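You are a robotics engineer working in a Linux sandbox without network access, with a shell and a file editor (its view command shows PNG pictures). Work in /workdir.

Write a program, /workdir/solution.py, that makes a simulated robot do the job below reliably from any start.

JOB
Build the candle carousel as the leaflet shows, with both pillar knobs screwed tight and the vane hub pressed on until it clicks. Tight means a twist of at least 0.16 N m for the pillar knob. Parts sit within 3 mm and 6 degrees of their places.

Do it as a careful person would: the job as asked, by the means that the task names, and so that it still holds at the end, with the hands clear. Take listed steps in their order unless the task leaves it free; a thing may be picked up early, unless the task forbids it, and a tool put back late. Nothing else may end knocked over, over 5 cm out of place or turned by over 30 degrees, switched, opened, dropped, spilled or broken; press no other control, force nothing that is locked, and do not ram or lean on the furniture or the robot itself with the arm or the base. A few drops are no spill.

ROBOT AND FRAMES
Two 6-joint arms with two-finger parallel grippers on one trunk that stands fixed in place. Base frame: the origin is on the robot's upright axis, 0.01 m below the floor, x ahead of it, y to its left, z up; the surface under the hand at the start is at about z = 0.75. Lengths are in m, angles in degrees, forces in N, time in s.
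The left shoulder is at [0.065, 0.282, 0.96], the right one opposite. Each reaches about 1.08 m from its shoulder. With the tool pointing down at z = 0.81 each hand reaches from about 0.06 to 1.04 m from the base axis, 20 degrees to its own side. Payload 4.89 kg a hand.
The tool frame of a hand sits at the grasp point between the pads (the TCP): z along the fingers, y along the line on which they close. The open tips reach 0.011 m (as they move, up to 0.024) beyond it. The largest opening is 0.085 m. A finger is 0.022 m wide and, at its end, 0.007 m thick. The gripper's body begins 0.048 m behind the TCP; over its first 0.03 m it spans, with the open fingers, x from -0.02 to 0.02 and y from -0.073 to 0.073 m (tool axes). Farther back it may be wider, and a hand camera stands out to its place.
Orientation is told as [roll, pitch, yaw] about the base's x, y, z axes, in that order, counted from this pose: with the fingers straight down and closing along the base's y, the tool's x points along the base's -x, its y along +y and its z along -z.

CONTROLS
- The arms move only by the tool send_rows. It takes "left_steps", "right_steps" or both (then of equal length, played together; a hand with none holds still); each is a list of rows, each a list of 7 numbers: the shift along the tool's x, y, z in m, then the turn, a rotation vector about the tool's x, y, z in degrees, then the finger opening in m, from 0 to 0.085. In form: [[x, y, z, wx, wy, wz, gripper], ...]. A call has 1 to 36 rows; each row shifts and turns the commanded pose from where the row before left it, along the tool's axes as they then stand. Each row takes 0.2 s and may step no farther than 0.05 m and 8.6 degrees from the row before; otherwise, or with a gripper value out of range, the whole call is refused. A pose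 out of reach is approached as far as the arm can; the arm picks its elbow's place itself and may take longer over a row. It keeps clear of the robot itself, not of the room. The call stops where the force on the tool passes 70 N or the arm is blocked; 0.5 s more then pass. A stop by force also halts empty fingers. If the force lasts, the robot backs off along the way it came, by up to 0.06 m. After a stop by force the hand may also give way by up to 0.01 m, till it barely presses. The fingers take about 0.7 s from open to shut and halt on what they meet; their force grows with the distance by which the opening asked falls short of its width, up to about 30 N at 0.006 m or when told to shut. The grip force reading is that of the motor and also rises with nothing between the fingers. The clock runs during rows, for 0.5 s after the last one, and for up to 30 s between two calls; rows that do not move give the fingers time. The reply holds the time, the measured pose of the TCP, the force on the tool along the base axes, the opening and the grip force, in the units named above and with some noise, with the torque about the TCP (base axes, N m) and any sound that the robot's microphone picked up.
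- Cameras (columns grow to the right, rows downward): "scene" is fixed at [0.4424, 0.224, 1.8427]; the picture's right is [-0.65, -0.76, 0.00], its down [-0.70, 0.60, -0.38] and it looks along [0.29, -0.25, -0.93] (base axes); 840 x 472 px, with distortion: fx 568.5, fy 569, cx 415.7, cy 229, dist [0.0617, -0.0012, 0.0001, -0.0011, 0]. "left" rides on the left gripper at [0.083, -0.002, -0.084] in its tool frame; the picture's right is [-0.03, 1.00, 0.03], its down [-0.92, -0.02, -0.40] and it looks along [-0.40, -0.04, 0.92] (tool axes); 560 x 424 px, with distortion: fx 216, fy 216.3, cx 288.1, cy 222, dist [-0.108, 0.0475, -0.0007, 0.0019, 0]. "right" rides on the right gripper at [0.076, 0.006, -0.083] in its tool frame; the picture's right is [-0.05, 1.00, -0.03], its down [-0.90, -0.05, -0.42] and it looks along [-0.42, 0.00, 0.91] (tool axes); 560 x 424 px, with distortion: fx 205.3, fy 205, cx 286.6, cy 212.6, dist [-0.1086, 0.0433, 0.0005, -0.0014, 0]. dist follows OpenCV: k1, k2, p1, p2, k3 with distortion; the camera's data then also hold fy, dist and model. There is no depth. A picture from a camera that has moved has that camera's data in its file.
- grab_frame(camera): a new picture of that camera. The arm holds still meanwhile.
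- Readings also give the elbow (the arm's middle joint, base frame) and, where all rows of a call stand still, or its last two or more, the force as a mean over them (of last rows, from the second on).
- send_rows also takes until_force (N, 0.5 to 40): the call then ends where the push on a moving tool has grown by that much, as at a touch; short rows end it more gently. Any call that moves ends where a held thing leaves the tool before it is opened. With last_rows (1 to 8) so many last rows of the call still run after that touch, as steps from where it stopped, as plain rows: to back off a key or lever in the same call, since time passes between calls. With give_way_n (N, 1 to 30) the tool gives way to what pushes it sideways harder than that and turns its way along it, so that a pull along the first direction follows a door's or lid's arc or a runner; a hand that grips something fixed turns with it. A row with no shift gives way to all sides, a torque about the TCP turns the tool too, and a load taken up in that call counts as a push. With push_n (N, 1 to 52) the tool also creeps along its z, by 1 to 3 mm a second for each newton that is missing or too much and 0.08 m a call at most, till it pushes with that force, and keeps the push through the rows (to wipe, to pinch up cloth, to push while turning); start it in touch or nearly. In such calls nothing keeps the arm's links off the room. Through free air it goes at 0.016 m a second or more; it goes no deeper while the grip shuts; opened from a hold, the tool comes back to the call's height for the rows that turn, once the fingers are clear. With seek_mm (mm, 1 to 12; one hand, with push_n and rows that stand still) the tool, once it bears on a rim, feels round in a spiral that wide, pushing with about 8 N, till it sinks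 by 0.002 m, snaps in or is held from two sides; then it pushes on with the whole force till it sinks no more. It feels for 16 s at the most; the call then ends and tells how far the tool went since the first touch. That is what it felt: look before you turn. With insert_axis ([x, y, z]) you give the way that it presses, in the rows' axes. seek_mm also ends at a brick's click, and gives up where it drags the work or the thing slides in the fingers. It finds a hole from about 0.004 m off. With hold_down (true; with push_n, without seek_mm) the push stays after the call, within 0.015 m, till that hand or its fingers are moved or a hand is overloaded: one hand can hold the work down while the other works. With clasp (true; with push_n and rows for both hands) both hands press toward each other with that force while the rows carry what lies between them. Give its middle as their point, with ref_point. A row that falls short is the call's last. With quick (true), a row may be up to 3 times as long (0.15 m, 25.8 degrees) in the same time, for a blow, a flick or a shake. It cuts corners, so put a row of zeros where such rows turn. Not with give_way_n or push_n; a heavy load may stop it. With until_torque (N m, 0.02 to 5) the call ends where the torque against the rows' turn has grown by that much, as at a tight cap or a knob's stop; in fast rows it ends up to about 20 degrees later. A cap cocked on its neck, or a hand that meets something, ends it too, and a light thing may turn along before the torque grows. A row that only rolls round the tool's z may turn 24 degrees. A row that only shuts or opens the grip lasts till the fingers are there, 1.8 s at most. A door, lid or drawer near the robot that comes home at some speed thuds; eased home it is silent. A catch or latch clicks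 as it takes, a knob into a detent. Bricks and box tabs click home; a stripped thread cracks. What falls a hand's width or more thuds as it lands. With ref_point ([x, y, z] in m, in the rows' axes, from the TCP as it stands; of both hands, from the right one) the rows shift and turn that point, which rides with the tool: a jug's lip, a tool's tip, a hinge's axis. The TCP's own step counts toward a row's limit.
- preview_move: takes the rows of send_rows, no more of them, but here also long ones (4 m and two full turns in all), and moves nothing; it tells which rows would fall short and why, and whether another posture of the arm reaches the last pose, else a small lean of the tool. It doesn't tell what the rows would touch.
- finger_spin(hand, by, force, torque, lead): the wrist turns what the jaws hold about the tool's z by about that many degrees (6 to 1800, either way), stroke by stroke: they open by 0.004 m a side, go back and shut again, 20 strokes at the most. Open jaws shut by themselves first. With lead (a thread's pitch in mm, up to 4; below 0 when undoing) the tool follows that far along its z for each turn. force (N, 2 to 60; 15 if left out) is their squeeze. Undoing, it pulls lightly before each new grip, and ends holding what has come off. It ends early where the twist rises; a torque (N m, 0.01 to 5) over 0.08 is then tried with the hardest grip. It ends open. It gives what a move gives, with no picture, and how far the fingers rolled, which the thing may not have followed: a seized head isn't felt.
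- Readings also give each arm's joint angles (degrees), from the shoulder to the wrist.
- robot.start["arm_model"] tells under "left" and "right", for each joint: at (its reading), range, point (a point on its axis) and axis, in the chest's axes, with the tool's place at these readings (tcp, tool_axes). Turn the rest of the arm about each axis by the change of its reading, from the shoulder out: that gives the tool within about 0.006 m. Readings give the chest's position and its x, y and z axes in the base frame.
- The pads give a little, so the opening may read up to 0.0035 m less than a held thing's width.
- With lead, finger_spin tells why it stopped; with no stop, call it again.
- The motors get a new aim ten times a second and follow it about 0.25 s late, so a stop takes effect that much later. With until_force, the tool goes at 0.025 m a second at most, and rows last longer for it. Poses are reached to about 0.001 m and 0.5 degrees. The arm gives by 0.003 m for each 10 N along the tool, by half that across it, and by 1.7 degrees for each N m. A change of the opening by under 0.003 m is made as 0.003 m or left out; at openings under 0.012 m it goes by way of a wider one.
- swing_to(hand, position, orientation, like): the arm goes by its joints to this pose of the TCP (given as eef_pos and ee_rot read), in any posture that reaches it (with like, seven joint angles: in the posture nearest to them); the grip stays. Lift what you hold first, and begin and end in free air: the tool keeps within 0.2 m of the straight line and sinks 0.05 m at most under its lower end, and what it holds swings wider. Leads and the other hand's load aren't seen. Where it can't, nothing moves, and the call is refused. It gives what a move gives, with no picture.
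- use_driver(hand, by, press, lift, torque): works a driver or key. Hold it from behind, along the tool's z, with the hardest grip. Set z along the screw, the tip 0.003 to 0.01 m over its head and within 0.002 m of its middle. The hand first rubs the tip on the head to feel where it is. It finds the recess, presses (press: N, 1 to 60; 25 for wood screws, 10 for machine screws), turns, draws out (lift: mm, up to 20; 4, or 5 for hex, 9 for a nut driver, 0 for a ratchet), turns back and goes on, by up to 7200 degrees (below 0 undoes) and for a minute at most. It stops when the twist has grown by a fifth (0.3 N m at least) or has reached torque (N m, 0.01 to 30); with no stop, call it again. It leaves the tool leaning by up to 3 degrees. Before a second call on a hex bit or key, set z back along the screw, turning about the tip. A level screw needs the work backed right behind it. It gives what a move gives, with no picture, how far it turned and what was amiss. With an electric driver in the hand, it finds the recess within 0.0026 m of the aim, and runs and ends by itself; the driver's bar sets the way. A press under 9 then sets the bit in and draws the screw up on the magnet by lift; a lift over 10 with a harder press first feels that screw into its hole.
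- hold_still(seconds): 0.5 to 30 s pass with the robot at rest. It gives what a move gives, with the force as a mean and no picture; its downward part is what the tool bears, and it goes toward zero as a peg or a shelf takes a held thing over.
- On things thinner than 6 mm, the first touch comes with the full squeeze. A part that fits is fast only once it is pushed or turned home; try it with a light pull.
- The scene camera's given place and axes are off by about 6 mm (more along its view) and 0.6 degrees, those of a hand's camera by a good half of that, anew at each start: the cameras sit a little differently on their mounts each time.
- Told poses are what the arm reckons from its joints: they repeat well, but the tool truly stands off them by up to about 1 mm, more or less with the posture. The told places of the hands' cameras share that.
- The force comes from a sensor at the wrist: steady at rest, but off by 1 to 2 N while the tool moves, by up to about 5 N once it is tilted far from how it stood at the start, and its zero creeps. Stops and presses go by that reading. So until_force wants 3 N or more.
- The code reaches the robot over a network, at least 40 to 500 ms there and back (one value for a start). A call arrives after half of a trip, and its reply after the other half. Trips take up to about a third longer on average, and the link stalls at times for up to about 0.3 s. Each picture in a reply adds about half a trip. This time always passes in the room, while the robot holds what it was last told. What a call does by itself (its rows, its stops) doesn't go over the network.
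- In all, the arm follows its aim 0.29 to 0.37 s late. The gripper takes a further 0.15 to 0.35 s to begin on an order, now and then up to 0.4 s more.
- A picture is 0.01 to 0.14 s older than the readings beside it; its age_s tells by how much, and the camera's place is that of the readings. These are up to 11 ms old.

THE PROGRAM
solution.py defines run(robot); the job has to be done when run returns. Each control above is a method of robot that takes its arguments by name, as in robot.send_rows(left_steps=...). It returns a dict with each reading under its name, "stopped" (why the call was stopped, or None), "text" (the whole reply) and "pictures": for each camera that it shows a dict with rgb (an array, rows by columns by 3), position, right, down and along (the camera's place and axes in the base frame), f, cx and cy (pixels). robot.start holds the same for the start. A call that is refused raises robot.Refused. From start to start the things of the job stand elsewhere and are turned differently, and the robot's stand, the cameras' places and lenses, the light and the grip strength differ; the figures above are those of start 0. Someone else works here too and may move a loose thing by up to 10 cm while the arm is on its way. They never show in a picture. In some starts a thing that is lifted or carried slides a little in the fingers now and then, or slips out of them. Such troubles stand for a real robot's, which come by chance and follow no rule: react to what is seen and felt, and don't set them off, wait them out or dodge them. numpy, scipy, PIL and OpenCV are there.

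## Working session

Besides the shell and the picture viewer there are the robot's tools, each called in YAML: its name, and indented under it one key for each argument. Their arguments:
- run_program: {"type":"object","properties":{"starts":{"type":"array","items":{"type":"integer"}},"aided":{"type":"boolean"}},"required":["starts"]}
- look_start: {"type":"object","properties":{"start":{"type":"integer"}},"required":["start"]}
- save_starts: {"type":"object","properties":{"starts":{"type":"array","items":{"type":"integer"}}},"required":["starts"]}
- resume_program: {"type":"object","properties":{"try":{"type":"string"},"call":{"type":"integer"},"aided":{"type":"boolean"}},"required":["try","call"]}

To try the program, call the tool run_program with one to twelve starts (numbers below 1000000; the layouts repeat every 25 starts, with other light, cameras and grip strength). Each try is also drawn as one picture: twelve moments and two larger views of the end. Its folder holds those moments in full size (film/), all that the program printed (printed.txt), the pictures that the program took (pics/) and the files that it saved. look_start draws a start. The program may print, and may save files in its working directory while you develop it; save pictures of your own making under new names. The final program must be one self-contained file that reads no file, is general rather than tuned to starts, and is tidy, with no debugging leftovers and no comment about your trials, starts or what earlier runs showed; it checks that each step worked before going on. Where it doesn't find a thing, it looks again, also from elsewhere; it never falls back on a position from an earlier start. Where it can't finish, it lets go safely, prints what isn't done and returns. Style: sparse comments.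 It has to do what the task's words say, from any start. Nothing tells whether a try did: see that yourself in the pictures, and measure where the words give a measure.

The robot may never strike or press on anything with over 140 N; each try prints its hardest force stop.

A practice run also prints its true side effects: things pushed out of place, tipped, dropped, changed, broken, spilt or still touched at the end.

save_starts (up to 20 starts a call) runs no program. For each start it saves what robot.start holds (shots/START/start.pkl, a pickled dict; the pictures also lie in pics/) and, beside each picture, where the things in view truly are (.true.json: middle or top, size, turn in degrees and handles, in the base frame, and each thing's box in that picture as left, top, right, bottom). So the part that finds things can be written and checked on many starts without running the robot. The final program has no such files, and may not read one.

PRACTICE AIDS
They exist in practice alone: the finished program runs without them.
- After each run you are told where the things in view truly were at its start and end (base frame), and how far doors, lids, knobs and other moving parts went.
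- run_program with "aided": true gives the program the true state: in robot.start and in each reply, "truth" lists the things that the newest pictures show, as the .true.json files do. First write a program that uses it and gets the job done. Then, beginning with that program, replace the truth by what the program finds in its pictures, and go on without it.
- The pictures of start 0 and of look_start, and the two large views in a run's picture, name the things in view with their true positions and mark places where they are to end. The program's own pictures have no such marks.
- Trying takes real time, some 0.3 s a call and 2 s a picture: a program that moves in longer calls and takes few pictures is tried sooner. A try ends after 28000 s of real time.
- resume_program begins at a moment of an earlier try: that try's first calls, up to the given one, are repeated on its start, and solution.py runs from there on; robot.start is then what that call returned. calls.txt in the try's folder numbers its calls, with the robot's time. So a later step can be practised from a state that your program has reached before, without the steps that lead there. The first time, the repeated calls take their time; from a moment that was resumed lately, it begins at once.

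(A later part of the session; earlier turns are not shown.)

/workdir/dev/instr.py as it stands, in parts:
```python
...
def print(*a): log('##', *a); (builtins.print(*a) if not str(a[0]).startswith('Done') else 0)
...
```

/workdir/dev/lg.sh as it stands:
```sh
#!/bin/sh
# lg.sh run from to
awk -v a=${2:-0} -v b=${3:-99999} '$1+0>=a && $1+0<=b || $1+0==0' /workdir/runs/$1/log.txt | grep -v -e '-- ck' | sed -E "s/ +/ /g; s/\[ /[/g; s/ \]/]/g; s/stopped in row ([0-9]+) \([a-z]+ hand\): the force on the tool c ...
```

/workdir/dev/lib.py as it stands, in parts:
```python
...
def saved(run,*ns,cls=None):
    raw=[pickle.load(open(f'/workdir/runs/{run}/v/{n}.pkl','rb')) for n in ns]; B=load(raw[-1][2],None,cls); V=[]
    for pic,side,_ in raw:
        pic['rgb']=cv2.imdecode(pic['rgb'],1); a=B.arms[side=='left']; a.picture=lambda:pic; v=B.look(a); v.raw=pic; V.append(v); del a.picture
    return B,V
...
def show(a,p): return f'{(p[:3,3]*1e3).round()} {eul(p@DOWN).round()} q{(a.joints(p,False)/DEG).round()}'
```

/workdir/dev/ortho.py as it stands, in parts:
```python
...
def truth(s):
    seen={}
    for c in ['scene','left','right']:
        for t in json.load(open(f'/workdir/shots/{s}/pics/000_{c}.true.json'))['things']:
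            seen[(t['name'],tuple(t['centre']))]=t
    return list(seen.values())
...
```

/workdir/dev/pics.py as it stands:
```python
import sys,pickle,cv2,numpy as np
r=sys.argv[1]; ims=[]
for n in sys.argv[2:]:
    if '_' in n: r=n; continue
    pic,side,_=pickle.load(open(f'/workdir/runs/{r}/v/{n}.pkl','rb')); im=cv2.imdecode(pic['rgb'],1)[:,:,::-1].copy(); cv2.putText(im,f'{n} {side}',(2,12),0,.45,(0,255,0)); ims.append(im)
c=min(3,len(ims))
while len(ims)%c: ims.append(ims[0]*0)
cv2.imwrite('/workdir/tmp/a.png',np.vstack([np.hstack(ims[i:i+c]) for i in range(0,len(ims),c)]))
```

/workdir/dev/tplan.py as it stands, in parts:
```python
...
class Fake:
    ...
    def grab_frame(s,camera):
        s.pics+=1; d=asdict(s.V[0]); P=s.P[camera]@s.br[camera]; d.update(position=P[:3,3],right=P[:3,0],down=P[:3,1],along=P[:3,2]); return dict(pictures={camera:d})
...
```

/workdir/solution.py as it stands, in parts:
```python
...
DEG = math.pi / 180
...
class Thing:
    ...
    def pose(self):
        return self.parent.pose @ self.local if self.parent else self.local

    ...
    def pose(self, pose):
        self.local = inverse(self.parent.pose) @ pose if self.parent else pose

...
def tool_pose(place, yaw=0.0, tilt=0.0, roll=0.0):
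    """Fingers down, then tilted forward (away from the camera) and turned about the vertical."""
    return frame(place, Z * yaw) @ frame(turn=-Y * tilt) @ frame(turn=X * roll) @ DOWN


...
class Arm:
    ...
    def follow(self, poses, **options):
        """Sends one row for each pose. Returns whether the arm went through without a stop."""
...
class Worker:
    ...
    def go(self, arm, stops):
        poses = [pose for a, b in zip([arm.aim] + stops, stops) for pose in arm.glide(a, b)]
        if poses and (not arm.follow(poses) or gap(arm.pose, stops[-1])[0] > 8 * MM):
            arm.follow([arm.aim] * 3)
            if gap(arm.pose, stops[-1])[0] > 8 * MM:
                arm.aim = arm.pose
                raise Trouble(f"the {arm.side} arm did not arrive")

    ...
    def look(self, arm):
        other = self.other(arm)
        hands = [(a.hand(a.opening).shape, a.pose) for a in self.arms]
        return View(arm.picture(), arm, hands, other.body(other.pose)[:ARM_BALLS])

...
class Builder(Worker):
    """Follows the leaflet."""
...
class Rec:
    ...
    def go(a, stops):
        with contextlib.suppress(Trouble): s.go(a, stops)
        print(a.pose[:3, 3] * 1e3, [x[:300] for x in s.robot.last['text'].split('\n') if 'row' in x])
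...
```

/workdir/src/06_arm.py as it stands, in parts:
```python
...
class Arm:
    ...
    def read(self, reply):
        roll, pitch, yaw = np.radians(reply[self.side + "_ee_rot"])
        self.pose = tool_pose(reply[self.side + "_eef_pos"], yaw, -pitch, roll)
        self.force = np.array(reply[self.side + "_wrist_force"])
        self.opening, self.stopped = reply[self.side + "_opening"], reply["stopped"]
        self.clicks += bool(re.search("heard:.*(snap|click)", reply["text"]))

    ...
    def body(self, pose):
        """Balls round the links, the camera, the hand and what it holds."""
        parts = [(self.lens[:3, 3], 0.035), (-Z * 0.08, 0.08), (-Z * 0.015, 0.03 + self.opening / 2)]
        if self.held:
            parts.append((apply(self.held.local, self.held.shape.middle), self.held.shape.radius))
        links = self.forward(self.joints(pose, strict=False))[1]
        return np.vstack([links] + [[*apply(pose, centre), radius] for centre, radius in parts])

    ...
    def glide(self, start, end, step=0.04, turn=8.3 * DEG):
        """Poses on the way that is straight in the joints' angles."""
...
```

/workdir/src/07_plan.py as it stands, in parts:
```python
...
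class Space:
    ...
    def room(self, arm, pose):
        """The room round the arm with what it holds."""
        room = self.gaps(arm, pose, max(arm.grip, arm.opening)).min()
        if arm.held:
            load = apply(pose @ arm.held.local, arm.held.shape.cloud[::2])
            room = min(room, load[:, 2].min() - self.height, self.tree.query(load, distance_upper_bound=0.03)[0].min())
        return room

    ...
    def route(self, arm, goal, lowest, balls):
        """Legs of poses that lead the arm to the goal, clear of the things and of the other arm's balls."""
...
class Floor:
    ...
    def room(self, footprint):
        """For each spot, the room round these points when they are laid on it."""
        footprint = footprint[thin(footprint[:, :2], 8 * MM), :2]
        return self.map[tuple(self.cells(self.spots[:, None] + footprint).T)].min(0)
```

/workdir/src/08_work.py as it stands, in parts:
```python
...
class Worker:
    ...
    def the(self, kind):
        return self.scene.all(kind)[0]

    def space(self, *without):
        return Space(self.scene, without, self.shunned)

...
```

```bash
cd /workdir/dev; python3 pics.py 030_start103 229 231 236 239 030_start107 142 147; grep -E '^(22[6-9]|23[0-6]) ' ../runs/030_start103/calls.txt | tr '\n' ';'; grep -E '^(13[7-9]|14[0-7]) ' ../runs/030_start107/calls.txt | tr '\n' ';'; cat > q.py <<'E'
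exec(open('lib.py').read())
for run,a,b in (('030_start103',229,231),('030_start107',138,142)):
    B,V=saved(run,a); B2,V=saved(run,b); r=B.arms[0]; print(); print(show(r,r.pose),'->',show(r,B2.arms[0].pose), r.opening, B2.arms[0].grip); r.grip=B2.arms[0].grip
    print(B.the('turntable').place)
    sp=B.space(); legs=sp.route(r,B2.arms[0].aim,0,B.arms[1].body(B.arms[1].aim)); st=[r.aim]+[p for l in legs for p in l]
    for p,q in zip(st,st[1:]): print(show(r,q),[round(sp.room(r,x)*1e3) for x in r.glide(p,q)])
E
python3 q.py
```

```text
226 330.5 s grab_frame;227 331.7 s send_rows;228 334.3 s send_rows;229 334.4 s grab_frame;230 337.2 s send_rows;231 337.4 s grab_frame;232 338.5 s send_rows;233 340.4 s send_rows;234 341.8 s send_rows;235 342.9 s send_rows;236 343.1 s grab_frame;137 276.5 s grab_frame;138 277.2 s grab_frame;139 279.6 s send_rows;140 283.1 s send_rows;141 285.1 s send_rows;142 285.7 s grab_frame;143 287.4 s send_rows;144 289.5 s send_rows;145 291.5 s send_rows;146 293.0 s send_rows;147 293.6 s grab_frame;
[ 804. -181.  966.] [  0. -30.  19.] q[  6.  31.  89. 150.  83. -12.] -> [ 979. -384.  908.] [  0. -12.  -5.] q[ -6.  61.  35. 108.  90.  -1.] 0.0847 0.028
[ 0.9946 -0.3827  0.7374]
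[ 980. -382.  908.] [  0. -12.  -4.] q[ -6.  61.  35. 108.  90.  -2.] [25, 25, 25, 25, 25, 25, 16, 25]

[ 902. -384.  852.] [ 0. -1.  9.] q[ -7.  55.  51. 108.  90. -16.] -> [ 774. -734.  829.] [  0.  -0. -30.] q[-34.  48.  68. 116.  90.  -3.] 0.0461 0.052000000000000005
[ 0.8577 -0.6416  0.7388]
[ 901. -384.  952.] [ 0. -1.  9.] q[ -7.  52.  42.  95.  90. -16.] [17, 21, 25]
[ 773. -734.  949.] [  0.  -0. -30.] q[-34.  42.  61. 103.  90.  -4.] [25, 25, 25, 25, 25, 25, 25, 25, 25, 25]
[ 773. -734.  829.] [  0.  -0. -30.] q[-34.  48.  68. 116.  90.  -4.] [25, 25, 25, 25]
```

View /workdir/tmp/a.png

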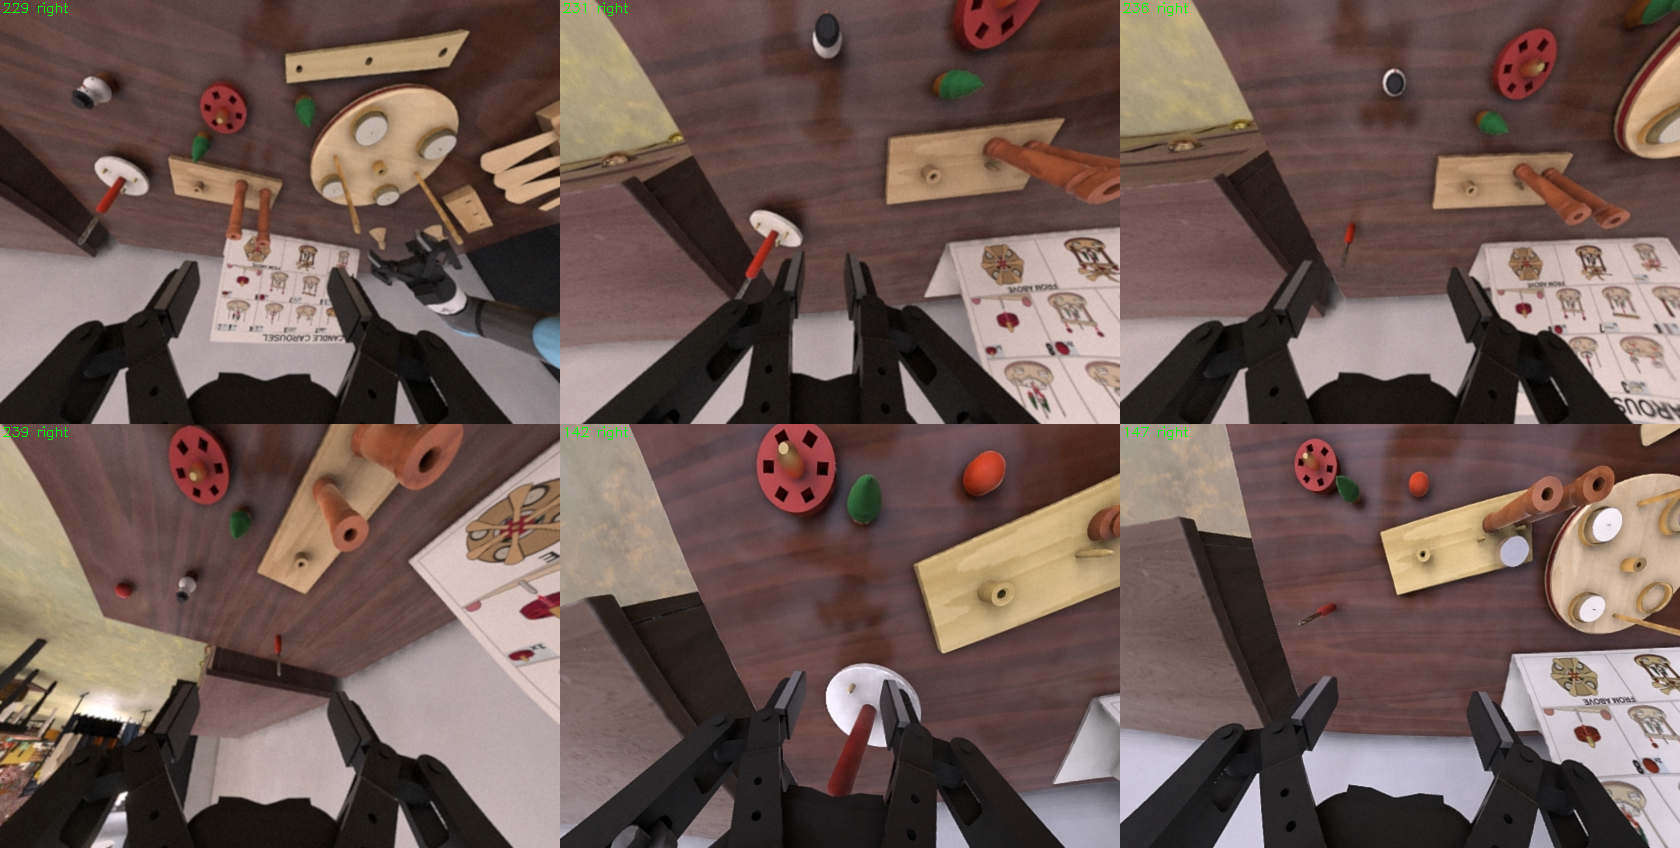

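```bash
cd /workdir; cat > dev/x2.py <<'E'

def _b(s):
    r, l = s.arms; r.grip = .052
    def tell():
        T = s.robot.r.grab_frame(camera='scene')['truth']; T = T.get('things', []) if isinstance(T, dict) else T
        print(r.pose[:3, 3] * 1e3, [(t['name'][-5:], t['centre'], t['tilt']) for t in T if t['name'] == 'turntable' or t['centre'][1] < -.7])
    tell(); a, b, c = tool_pose((.901, -.384, .952), 9 * DEG), tool_pose((.773, -.734, .949), -30 * DEG), tool_pose((.773, -.734, .829), -30 * DEG)
    s.go(r, [a]); tell(); s.go(r, [b]); tell(); s.look(r); s.go(r, [c]); tell(); s.look(r)
Builder.build = _b; Builder.withdraw = lambda s: 0
E
cat src/*.py dev/instr.py dev/x2.py > solution.py
```

```text
(no output)
```

resume_program:
  try: "030_start107"
  call: 138
  aided: true

```text
start 107: the program ran to its end; ended at 290 s after 9 calls; force stops 0; side effects: none; picture: runs/034_start107/film.png
truly, at the start (base frame, m): carousel base middle [0.857, -0.326, 0.816], turned 174.0 degrees; turntable middle [0.857, -0.644, 0.817], turned -27.0 degrees; snowman middle [0.577, -0.419, 0.768], turned -158.0 degrees; fir tree middle [0.639, -0.378, 0.768], turned -12.0 degrees; fir tree middle [0.671, -0.672, 0.768], turned 17.0 degrees; pillar middle [0.763, -0.464, 0.806], turned 59.0 degrees; pillar middle [0.761, -0.504, 0.806], turned -7.0 degrees; crossbar middle [0.605, -0.207, 0.744], turned 104.0 degrees; vane middle [0.805, 0.158, 0.744], turned 179.0 degrees; vane middle [0.701, -0.255, 0.744], turned -95.0 degrees; vane middle [0.756, 0.037, 0.744], turned 71.0 degrees; vane middle [1.016, 0.026, 0.744], turned -104.0 degrees; vane middle [0.855, -0.172, 0.744], turned 148.0 degrees; vane middle [0.953, -0.118, 0.744], turned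 -29.0 degrees; cream tealight middle [0.571, -0.496, 0.746], turned 166.0 degrees; cream tealight middle [0.576, -0.334, 0.746], turned -106.0 degrees
truly, at the end (base frame, m): carousel base middle [0.857, -0.326, 0.816], turned 174.0 degrees; turntable middle [0.806, -0.764, 0.759], turned 7.0 degrees; snowman middle [0.577, -0.419, 0.768], turned -158.0 degrees; fir tree middle [0.639, -0.378, 0.768], turned -12.0 degrees; fir tree middle [0.671, -0.672, 0.768], turned 17.0 degrees; pillar middle [0.763, -0.464, 0.806], turned 58.0 degrees; pillar middle [0.76, -0.504, 0.806], turned -7.0 degrees; crossbar middle [0.605, -0.207, 0.744], turned 104.0 degrees; vane middle [0.805, 0.158, 0.744], turned 179.0 degrees; vane middle [0.701, -0.255, 0.744], turned -95.0 degrees; vane middle [0.756, 0.037, 0.744], turned 71.0 degrees; vane middle [1.016, 0.026, 0.744], turned -104.0 degrees; vane middle [0.855, -0.172, 0.744], turned 148.0 degrees; vane middle [0.953, -0.118, 0.744], turned -29.0 degrees; cream tealight middle [0.798, -0.373, 0.768], turned -171.0 degrees; cream tealight middle [0.81, -0.267, 0.768], turned -83.0 degrees
[ 901.6 -383.9  851.9] [('table', [0.857, -0.644, 0.817], 0)]
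[ 902.  -383.7  951.8] [('table', [0.857, -0.644, 0.817], 0)]
[ 773.5 -734.   949.1] [('table', [0.822, -0.747, 0.813], 24)]
[ 774.  -733.7  828.8] [('table', [0.806, -0.746, 0.763], 0)]
The carousel is built.
```

```bash
cd /workdir; python3 - <<'E'
s=open('dev/x2.py').read()
a=s.index("    s.go(r, [a])"); b=s.index("Builder.build")
s=s[:a]+'''    s.go(r, [a])
    for p in r.glide(a, b)[3:]: r.follow([p]); tell(); print(r.force, r.opening); s.look(r)
'''+s[b:]
open('dev/x2.py','w').write(s)
E
cat src/*.py dev/instr.py dev/x2.py > solution.py
```

```text
(no output)
```

resume_program:
  try: "030_start107"
  call: 138
  aided: true

```text
start 107: the program ran to its end; ended at 281 s after 3 calls; force stops 0; side effects: none; picture: runs/035_start107/film.png
truly, at the start (base frame, m): carousel base middle [0.857, -0.326, 0.816], turned 174.0 degrees; turntable middle [0.857, -0.644, 0.817], turned -27.0 degrees; snowman middle [0.577, -0.419, 0.768], turned -158.0 degrees; fir tree middle [0.639, -0.378, 0.768], turned -12.0 degrees; fir tree middle [0.671, -0.672, 0.768], turned 17.0 degrees; pillar middle [0.763, -0.464, 0.806], turned 59.0 degrees; pillar middle [0.761, -0.504, 0.806], turned -7.0 degrees; crossbar middle [0.605, -0.207, 0.744], turned 104.0 degrees; vane middle [0.805, 0.158, 0.744], turned 179.0 degrees; vane middle [0.701, -0.255, 0.744], turned -95.0 degrees; vane middle [0.756, 0.037, 0.744], turned 71.0 degrees; vane middle [1.016, 0.026, 0.744], turned -104.0 degrees; vane middle [0.855, -0.172, 0.744], turned 148.0 degrees; vane middle [0.953, -0.118, 0.744], turned -29.0 degrees; cream tealight middle [0.571, -0.496, 0.746], turned 166.0 degrees; cream tealight middle [0.576, -0.334, 0.746], turned -106.0 degrees
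truly, at the end (base frame, m): carousel base middle [0.857, -0.326, 0.816], turned 174.0 degrees; turntable middle [0.857, -0.644, 0.817], turned -27.0 degrees; snowman middle [0.577, -0.419, 0.768], turned -158.0 degrees; fir tree middle [0.639, -0.378, 0.768], turned -12.0 degrees; fir tree middle [0.671, -0.672, 0.768], turned 17.0 degrees; pillar middle [0.763, -0.464, 0.806], turned 59.0 degrees; pillar middle [0.761, -0.504, 0.806], turned -7.0 degrees; crossbar middle [0.605, -0.207, 0.744], turned 104.0 degrees; vane middle [0.805, 0.158, 0.744], turned 179.0 degrees; vane middle [0.701, -0.255, 0.744], turned -95.0 degrees; vane middle [0.756, 0.037, 0.744], turned 71.0 degrees; vane middle [1.016, 0.026, 0.744], turned -104.0 degrees; vane middle [0.855, -0.172, 0.744], turned 148.0 degrees; vane middle [0.953, -0.118, 0.744], turned -29.0 degrees; cream tealight middle [0.798, -0.373, 0.768], turned -171.0 degrees; cream tealight middle [0.81, -0.267, 0.768], turned -83.0 degrees
[ 901.6 -383.9  851.9] [('table', [0.857, -0.644, 0.817], 0)]
Stopped, as row 1 steps farther than a row can; nothing moved. Not done: tealight, turntable, tree, snowman, pillar, crossbar, knob, hub, vane.
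```

```bash
cd /workdir; sed -i 's/r.follow(\[p\]); tell()/s.go(r, [p]); tell()/' dev/x2.py; cat src/*.py dev/instr.py dev/x2.py > solution.py
```

```text
(no output)
```

resume_program:
  try: "030_start107"
  call: 138
  aided: true

```text
start 107: the program ran to its end; ended at 304 s after 23 calls; force stops 0; side effects: whirl light3 on the floor; picture: runs/036_start107/film.png
truly, at the start (base frame, m): carousel base middle [0.857, -0.326, 0.816], turned 174.0 degrees; turntable middle [0.857, -0.644, 0.817], turned -27.0 degrees; snowman middle [0.577, -0.419, 0.768], turned -158.0 degrees; fir tree middle [0.639, -0.378, 0.768], turned -12.0 degrees; fir tree middle [0.671, -0.672, 0.768], turned 17.0 degrees; pillar middle [0.763, -0.464, 0.806], turned 59.0 degrees; pillar middle [0.761, -0.504, 0.806], turned -7.0 degrees; crossbar middle [0.605, -0.207, 0.744], turned 104.0 degrees; vane middle [0.805, 0.158, 0.744], turned 179.0 degrees; vane middle [0.701, -0.255, 0.744], turned -95.0 degrees; vane middle [0.756, 0.037, 0.744], turned 71.0 degrees; vane middle [1.016, 0.026, 0.744], turned -104.0 degrees; vane middle [0.855, -0.172, 0.744], turned 148.0 degrees; vane middle [0.953, -0.118, 0.744], turned -29.0 degrees; cream tealight middle [0.571, -0.496, 0.746], turned 166.0 degrees; cream tealight middle [0.576, -0.334, 0.746], turned -106.0 degrees
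truly, at the end (base frame, m): carousel base middle [0.857, -0.326, 0.816], turned 174.0 degrees; turntable middle [0.886, -0.743, 0.759], turned 7.0 degrees; snowman middle [0.577, -0.419, 0.768], turned -158.0 degrees; fir tree middle [0.639, -0.378, 0.768], turned -12.0 degrees; fir tree middle [0.671, -0.672, 0.768], turned 17.0 degrees; pillar middle [0.763, -0.464, 0.806], turned 58.0 degrees; pillar middle [0.76, -0.504, 0.806], turned -7.0 degrees; crossbar middle [0.605, -0.207, 0.744], turned 104.0 degrees; vane middle [0.805, 0.158, 0.744], turned 179.0 degrees; vane middle [0.701, -0.255, 0.744], turned -95.0 degrees; vane middle [0.756, 0.037, 0.744], turned 71.0 degrees; vane middle [1.016, 0.026, 0.744], turned -104.0 degrees; vane middle [0.855, -0.172, 0.744], turned 148.0 degrees; vane middle [0.953, -0.118, 0.744], turned -29.0 degrees; cream tealight middle [0.798, -0.373, 0.768], turned -171.0 degrees; cream tealight middle [0.81, -0.267, 0.768], turned -83.0 degrees
[ 901.6 -383.9  851.9] [('table', [0.857, -0.644, 0.817], 0)]
[ 872.6 -533.9  951.6] [('table', [0.857, -0.644, 0.817], 0)]
[0.4 0.  0.2] 0.0519
[ 860.5 -570.7  951.6] [('table', [0.857, -0.644, 0.817], 0)]
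[ 0.5 -1.   0.1] 0.0519
[ 846.6 -604.5  950.8] [('table', [0.827, -0.753, 0.808], 29)]
[ 0.8 -0.2  0.4] 0.0519
[ 830.9 -639.   950.9] [('table', [0.813, -0.726, 0.791], 0)]
[ 0.2 -0.3  0.6] 0.0519
[ 813.6 -671.4  950.6] [('table', [0.854, -0.749, 0.758], 3)]
[ 0.2 -0.2  0.2] 0.0519
[ 793.9 -703.3  949.1] [('table', [0.867, -0.764, 0.758], 0)]
[ 0.5 -0.6  0.3] 0.0519
[ 774.3 -733.1  949. ] [('table', [0.88, -0.751, 0.759], 0)]
[ 0.4 -0.6  0.9] 0.0519
The carousel is built.
```

```bash
cd /workdir/dev; ls ../runs/036_start107/v | sort -n | tr '\n' ' '; python3 pics.py 036_start107 $(ls ../runs/036_start107/v | sort -n | sed -n 2,4p | sed s/.pkl//); cat ../runs/036_start107/calls.txt | tail -23 | head -15 | tr '\n' ';'; ls ../shots | tr '\n' ' '; cat > q.py <<'E'
exec(open('lib.py').read())
for n in sorted(map(int,os.listdir('../shots'))):
    T=truth(n); b=[t for t in T if t['name']=='carousel base']; t=[t for t in T if t['name']=='turntable']
    if b and t: print(n,round((t[0]['centre'][2]-b[0]['centre'][2])*1e3),t[0]['centre'][:2],end=' | ')
E
python3 q.py; for r in 114 116 110 101; do echo; sh lg.sh 030_start$r | grep -B1 -A1 -e 'Looking for the [^v]' | cut -c1-120; done
```

```text
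141.pkl 143.pkl 145.pkl 147.pkl 149.pkl 151.pkl 153.pkl 139 278.0 s grab_frame;140 280.1 s send_rows;141 283.1 s send_rows;142 283.6 s grab_frame;143 284.4 s grab_frame;144 286.1 s send_rows;145 286.7 s grab_frame;146 287.5 s grab_frame;147 289.3 s send_rows;148 289.9 s grab_frame;149 290.7 s grab_frame;150 292.4 s send_rows;151 293.0 s grab_frame;152 293.8 s grab_frame;153 295.5 s send_rows;0 1 10 100 101 102 103 104 105 106 107 108 109 11 110 111 112 113 114 115 116 117 118 119 12 120 121 122 123 13 14 15 16 17 18 19 2 20 21 22 23 24 25 26 3 4 5 6 7 8 9 0 13 [0.871, -0.291] | 1 13 [0.967, -0.541] | 2 1 [1.067, -0.399] | 3 1 [0.995, -0.383] | 4 13 [0.899, -0.082] | 5 1 [0.873, -0.384] | 6 1 [0.964, -0.263] | 7 1 [0.857, -0.644] | 8 1 [0.986, -0.173] | 9 1 [1.02, -0.319] | 10 13 [0.804, -0.565] | 11 1 [0.927, -0.517] | 12 1 [0.865, -0.513] | 13 1 [0.755, -0.61] | 14 13 [0.884, -0.435] | 15 1 [0.935, -0.598] | 16 1 [1.006, -0.564] | 17 1 [0.894, -0.583] | 18 1 [1.107, -0.132] | 19 13 [0.801, -0.593] | 20 1 [1.021, -0.298] | 21 1 [0.982, -0.407] | 22 1 [0.88, -0.552] | 23 1 [0.629, -0.455] | 24 13 [0.981, -0.323] | 25 13 [0.871, -0.291] | 26 13 [0.967, -0.541] | 100 13 [0.871, -0.291] | 101 13 [0.967, -0.541] | 102 1 [1.067, -0.399] | 103 1 [0.995, -0.383] | 104 13 [0.899, -0.082] | 105 1 [0.873, -0.384] | 106 1 [0.964, -0.263] | 107 1 [0.857, -0.644] | 108 1 [0.986, -0.173] | 109 1 [1.02, -0.319] | 110 13 [0.804, -0.565] | 111 1 [0.927, -0.517] | 112 1 [0.865, -0.513] | 113 1 [0.755, -0.609] | 114 13 [0.884, -0.435] | 115 1 [0.935, -0.598] | 116 1 [1.006, -0.564] | 117 1 [0.894, -0.583] | 118 1 [1.107, -0.132] | 119 13 [0.801, -0.593] | 120 1 [1.021, -0.298] | 121 1 [0.982, -0.407] | 122 1 [0.88, -0.552] | 123 1 [0.629, -0.455] | 
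66 ## Trying again: something has been moved.
66 ## Looking for the tealight.
75 found tealight [754.9 -176.4 747.7] [0 0 0] 

76 confirm base False .16 moved [0 0 0] err[-1.2 .5 -.2] 
76 ## Looking for the base.
90 found base [848.4 -144.6 738] [0 0 80.3] err[-.6 .4 0] 
--
122 confirm vane True .21 moved [-.4 2.4 0] err[-.7 2.7 1.2] tilt 36.6/35
122 ## Looking for the crossbar.
133 found crossbar [695.1 -145.8 738] [0 0 74] err[.1 .2 0] 
--
139 ## Trying again: something has been moved.
139 ## Looking for the tealight.
150 found tealight [813.1 -514.3 738.3] [0 0 0] 

74 confirm base False .16 moved [0 0 0] err[-.3 .7 .5] 
74 ## Looking for the base.
85 found base [866.2 -239.9 747.5] [0 0 79.3] err[.2 .1 .5] 
```

View /workdir/tmp/a.png

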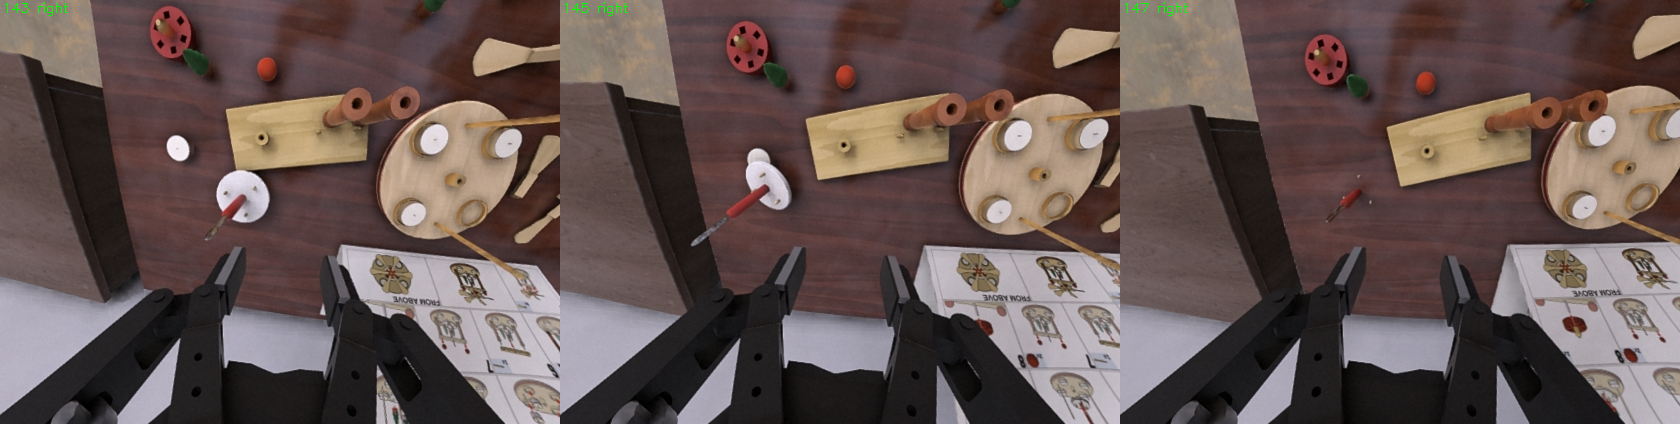

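```bash
cd /workdir; sh dev/lg.sh 030_start116 614 | cut -c1-150 | grep -v -e ' m2 ' -e 'Looking for' -e 'not gripped' | awk '/confirm/{c++; if(c%2==1 && last ~ /PICK/){last=$0; next}} {print; last=$0}' | sed -E 's/confirm vane True//; s/ vane//' | head -120
```

```text
614 PICK left [876 275.4 749.7] tool [41.2 -28.1 -70.3] cost 2.3 final
619  .85 moved [.2 .3 0] err[-.5 -.3 1.4] tilt 36.8/35
639 found [879.6 278.7 749.2] [-36.2 8.3 128] err[-.2 -.1 1] tilt 37.0/35
639 PICK left [879.6 278.7 749.2] tool [-45.6 35.2 103.6] cost 3.4 final
645  .80 moved [0 -.1 0] err[-1 -.6 1] tilt 37.0/35
661 found [879.9 279 750] [-36.3 8.5 128.3] err[-.1 .1 1.6] tilt 37.1/35
661 PICK left [879.9 279 750] tool [41.6 -28.1 -68.2] cost 3.3 final
668  .86 moved [.4 -.1 0] err[0 .1 1.6] tilt 37.1/35
688 found [883.9 282.8 749.7] [-36.1 8.6 130.9] err[-.7 .4 1.2] tilt 37.0/35
688 PICK left [883.9 282.8 749.7] tool [-45.7 35.5 106.4] cost 4.3 final
694  .81 moved [-.2 -.1 0] err[-1.5 -.2 1.2] tilt 37.0/35
711 found [883.9 282.4 749.3] [-36.8 8.5 130.8] err[-.6 .1 .9] tilt 37.7/35
711 PICK left [1046.8 242 750.4] tool [-37.8 -19.5 53.1] cost 3.4 final
716  .73 moved [-.4 .1 0] err[-.9 -.2 1.7] tilt 36.7/35
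731 found [1050.1 237.8 750] [-35.5 8.7 35] err[-.2 -.3 1.5] tilt 36.4/35
731 PICK right [662.9 113.3 749.9] tool [-33.7 -1.5 82.1] cost 2.1 final
736  .73 moved [-.5 -.1 0] err[-1.8 .2 1.6] tilt 35.1/35
743 opening 12.1 of 11.8
743 MOUNT tool [.6 -12.4 37.5]
761 send r {uf4.5} F [-.7 .6 .3] g12.1 STOP12
761 release at [867.4 -127.7 180.7] F [-.7 .6 .3]
765 PICK left [883.9 282.4 749.3] tool [42.2 -28 -65.9] cost 2.6 final
770  .81 moved [-.1 -.2 0] err[-.3 0 .9] tilt 37.7/35
790 found [886.2 284.7 749.8] [-35.9 8.5 132.4] err[-.1 -.4 1.4] tilt 36.8/35
790 PICK left [886.2 284.7 749.8] tool [41.2 -28.2 -64] cost 3.3 final
796  .84 moved [.2 .1 0] err[-.4 -.5 1.4] tilt 36.8/35
816 found [889.4 288.1 749.1] [-36.2 8.5 134.4] err[-.1 -.2 .7] tilt 37.0/35
816 PICK left [1050.1 237.8 750] tool [-37.6 -19.8 55.7] cost 3.5 final
821  .74 moved [.2 .1 0] err[-.2 0 1.5] tilt 36.4/35
836 found [1051.5 235.3 750.6] [-35.7 8.8 36.5] err[-.5 .1 1.9] tilt 36.6/35
836 PICK left [1051.5 235.3 750.6] tool [-37.7 -19.5 57.3] cost 4.5 final
841  .74 moved [-.6 -.2 0] err[-2 .1 1.9] tilt 36.6/35
856 found [1052.7 233.9 750.5] [-35.9 8.8 37.5] err[-.8 -.6 1.8] tilt 36.8/35
856 PICK left [889.4 288.1 749.1] tool [-45.7 35.4 109.9] cost 3.8 final
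864  .81 moved [-.2 0 0] err[-.6 -.4 .7] tilt 37.0/35
880 found [889.5 288.1 749.9] [-36.4 8.7 134.2] err[0 -.1 1.3] tilt 37.3/35
880 TURN hub 20
883 m1 base .78 d[.4 -.4 0] r[0 0 -2.1] err[-.1 .6 0] | hub .91 d[.8 -.6 0] r[-.1 .3 2] -
889 m1 base .72 d[0 0 0] r[0 0 -.6] err[-.1 .6 0] | hub .90 d[1.1 0 0] r[-.3 .3 2.5] -
889 PICK left [1052.7 233.9 750.5] tool [37.9 19.5 -121.6] cost 3.8 final
894  .85 moved [.5 0 0] err[-.5 -.9 1.8] tilt 36.8/35
911 found [1054.9 231.6 750.8] [-37.1 8.9 39.2] err[-.5 .2 2] tilt 38.0/35
911 PICK left [889.5 288.1 749.9] tool [-41.8 28.2 117.7] cost 3.7 final
916  .82 moved [0 -.3 0] err[-1.1 -.6 1.3] tilt 37.3/35
922 send l {} F [.8 -.7 2.8] g0.0 stopped in row 2 (left hand): the held thing left the tool
932 found [890 289 749.7] [-36 8.5 134.7] err[-.7 -.5 1.3] tilt 36.8/35
932 PICK left [1054.9 231.6 750.8] tool [39 18.9 -119.3] cost 4.8 final
939  .86 moved [.3 -.2 0] err[-.2 -.4 2] tilt 38.0/35
944 opening 12.4 of 11.8
944 MOUNT tool [.4 35.6 117.5]
958 send l {uf4.5} F [-.5 .2 1.1] g12.4 STOP6
970 send l {uf4.5} F [-.5 .1 1.7] g12.4 STOP6
979 send l {uf4.5} F [-.4 .2 1] g12.1 STOP5
985 send l {uf4.5} F [-1.2 .3 -.1] g12.1 STOP7
986 release at [860.8 -157.8 181] F [-.6 -.6 5.2]
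990 PICK left [890 289 749.7] tool [41.2 -28.2 -61.7] cost 2.4 final
996  .81 moved [.4 .1 0] err[-.5 -.5 1.3] tilt 36.8/35
1003 opening 12.1 of 11.8
1003 MOUNT tool [-.1 -24.6 -2.1]
1016 send l {uf4.5} F [0 -.1 2.1] g12.1 STOP10
1016 release at [831.9 -138.9 181.2] F [0 -.1 2.1]
1020 PICK left [774.5 84.5 749.5] tool [-5.7 8.4 -75.5] cost 2.6 
1026  .79 moved [-.1 .1 0] err[.1 -.1 1.2] tilt 36.6/35
1032 send l {} F [-.2 -.5 7.1] g12.1 
1033 opening 12.1 of 16.1
1033 SET [663.4 -68.6 749.3]
1037 release at [663.7 -67.8 10.7] F [-.1 .2 1.9]
1040  .71 moved [-.9 5.6 0] err[0 .8 .9] tilt 36.4/35
1040 PICK right [662.5 -63 749.3] tool [-35.1 -1.3 35.8] cost 2.5 final
1045  .86 moved [.1 .4 0] err[.1 1.2 .9] tilt 36.4/35
1048  .87 moved [-.3 .2 0] err[-.2 1.4 .9] tilt 36.4/35
1053 opening 12.1 of 11.8
1053 MOUNT tool [-.4 -12.5 -2.1]
1067 send r {uf4.5} F [-1.7 1.1 -.4] g12.1 STOP11
1067 release at [871.7 -139.7 180.9] F [-1.7 1.1 -.4]
1071 PICK left [1028.6 32.7 750.2] tool [-11.1 -33.3 1.9] cost 3.3 
1073  .82 moved [0 .2 0] err[-.6 .5 1.6] tilt 36.5/35
1076  .84 moved [-.1 .3 0] err[-.7 .8 1.6] tilt 36.5/35
1080 opening 16.8 of 16.7
1080 SET [650.9 -124.9 749.3]
1084 release at [650.9 -123.2 11.7] F [-1 -.8 2.3]
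1087  .82 moved [.2 .7 0] err[.4 -.2 .9] tilt 36.4/35
1087 PICK right [651.2 -124.1 749.3] tool [-35.1 -1.3 67.3] cost 3.0 final
1094  .83 moved [-.4 .2 0] err[-.3 .9 .9] tilt 36.4/35
1101 opening 12.1 of 11.8
1101 MOUNT tool [.5 -12.3 118]
1118 send r {uf4.5} F [-1.2 .4 .3] g12.1 STOP13
1118 release at [842.9 -120.7 181.1] F [-1.2 .4 .3]
1122 PICK left [1040.1 96.6 750] tool [-2.2 -33.7 -8.3] cost 2.9 
1131  .80 moved [.5 -.1 0] err[-.4 -.3 1.4] tilt 36.5/35
1137 opening 16.8 of 16.5
1137 SET [748.6 -22.3 749.3]
1141 release at [749.2 -21.5 11.8] F [.8 -.5 3.5]
1144  .76 moved [.5 1.2 0] err[0 0 .9] tilt 36.4/35
1144 PICK right [749.1 -21.1 749.3] tool [40.7 -28.3 -16] cost 3.3 final
1148  .81 moved [1.4 .8 0] err[1.4 .9 .9] tilt 36.4/35
1151  .71 moved [-.1 .3 0] err[1.3 1.1 .9] tilt 36.4/35
1158 opening 12.4 of 11.8
1158 MOUNT tool [.2 -24.6 56.5]
1171 send r {uf4.5} F [-1.9 .9 -.3] g12.4 STOP6
1182 send r {uf4.5} F [-1.6 .9 -.8] g12.1 STOP5
1188 send r {uf4.5} F [-2 .4 -.8] g12.1 STOP12
1189 send r {uf7 gw2} F [-2.1 .4 -.5] g12.1 STOP4
1189 release at [841.2 -154.8 181.6] F [-2.1 .4 -.5]
1197 ## The carousel is built.
1201 END cpu136 mem501
```

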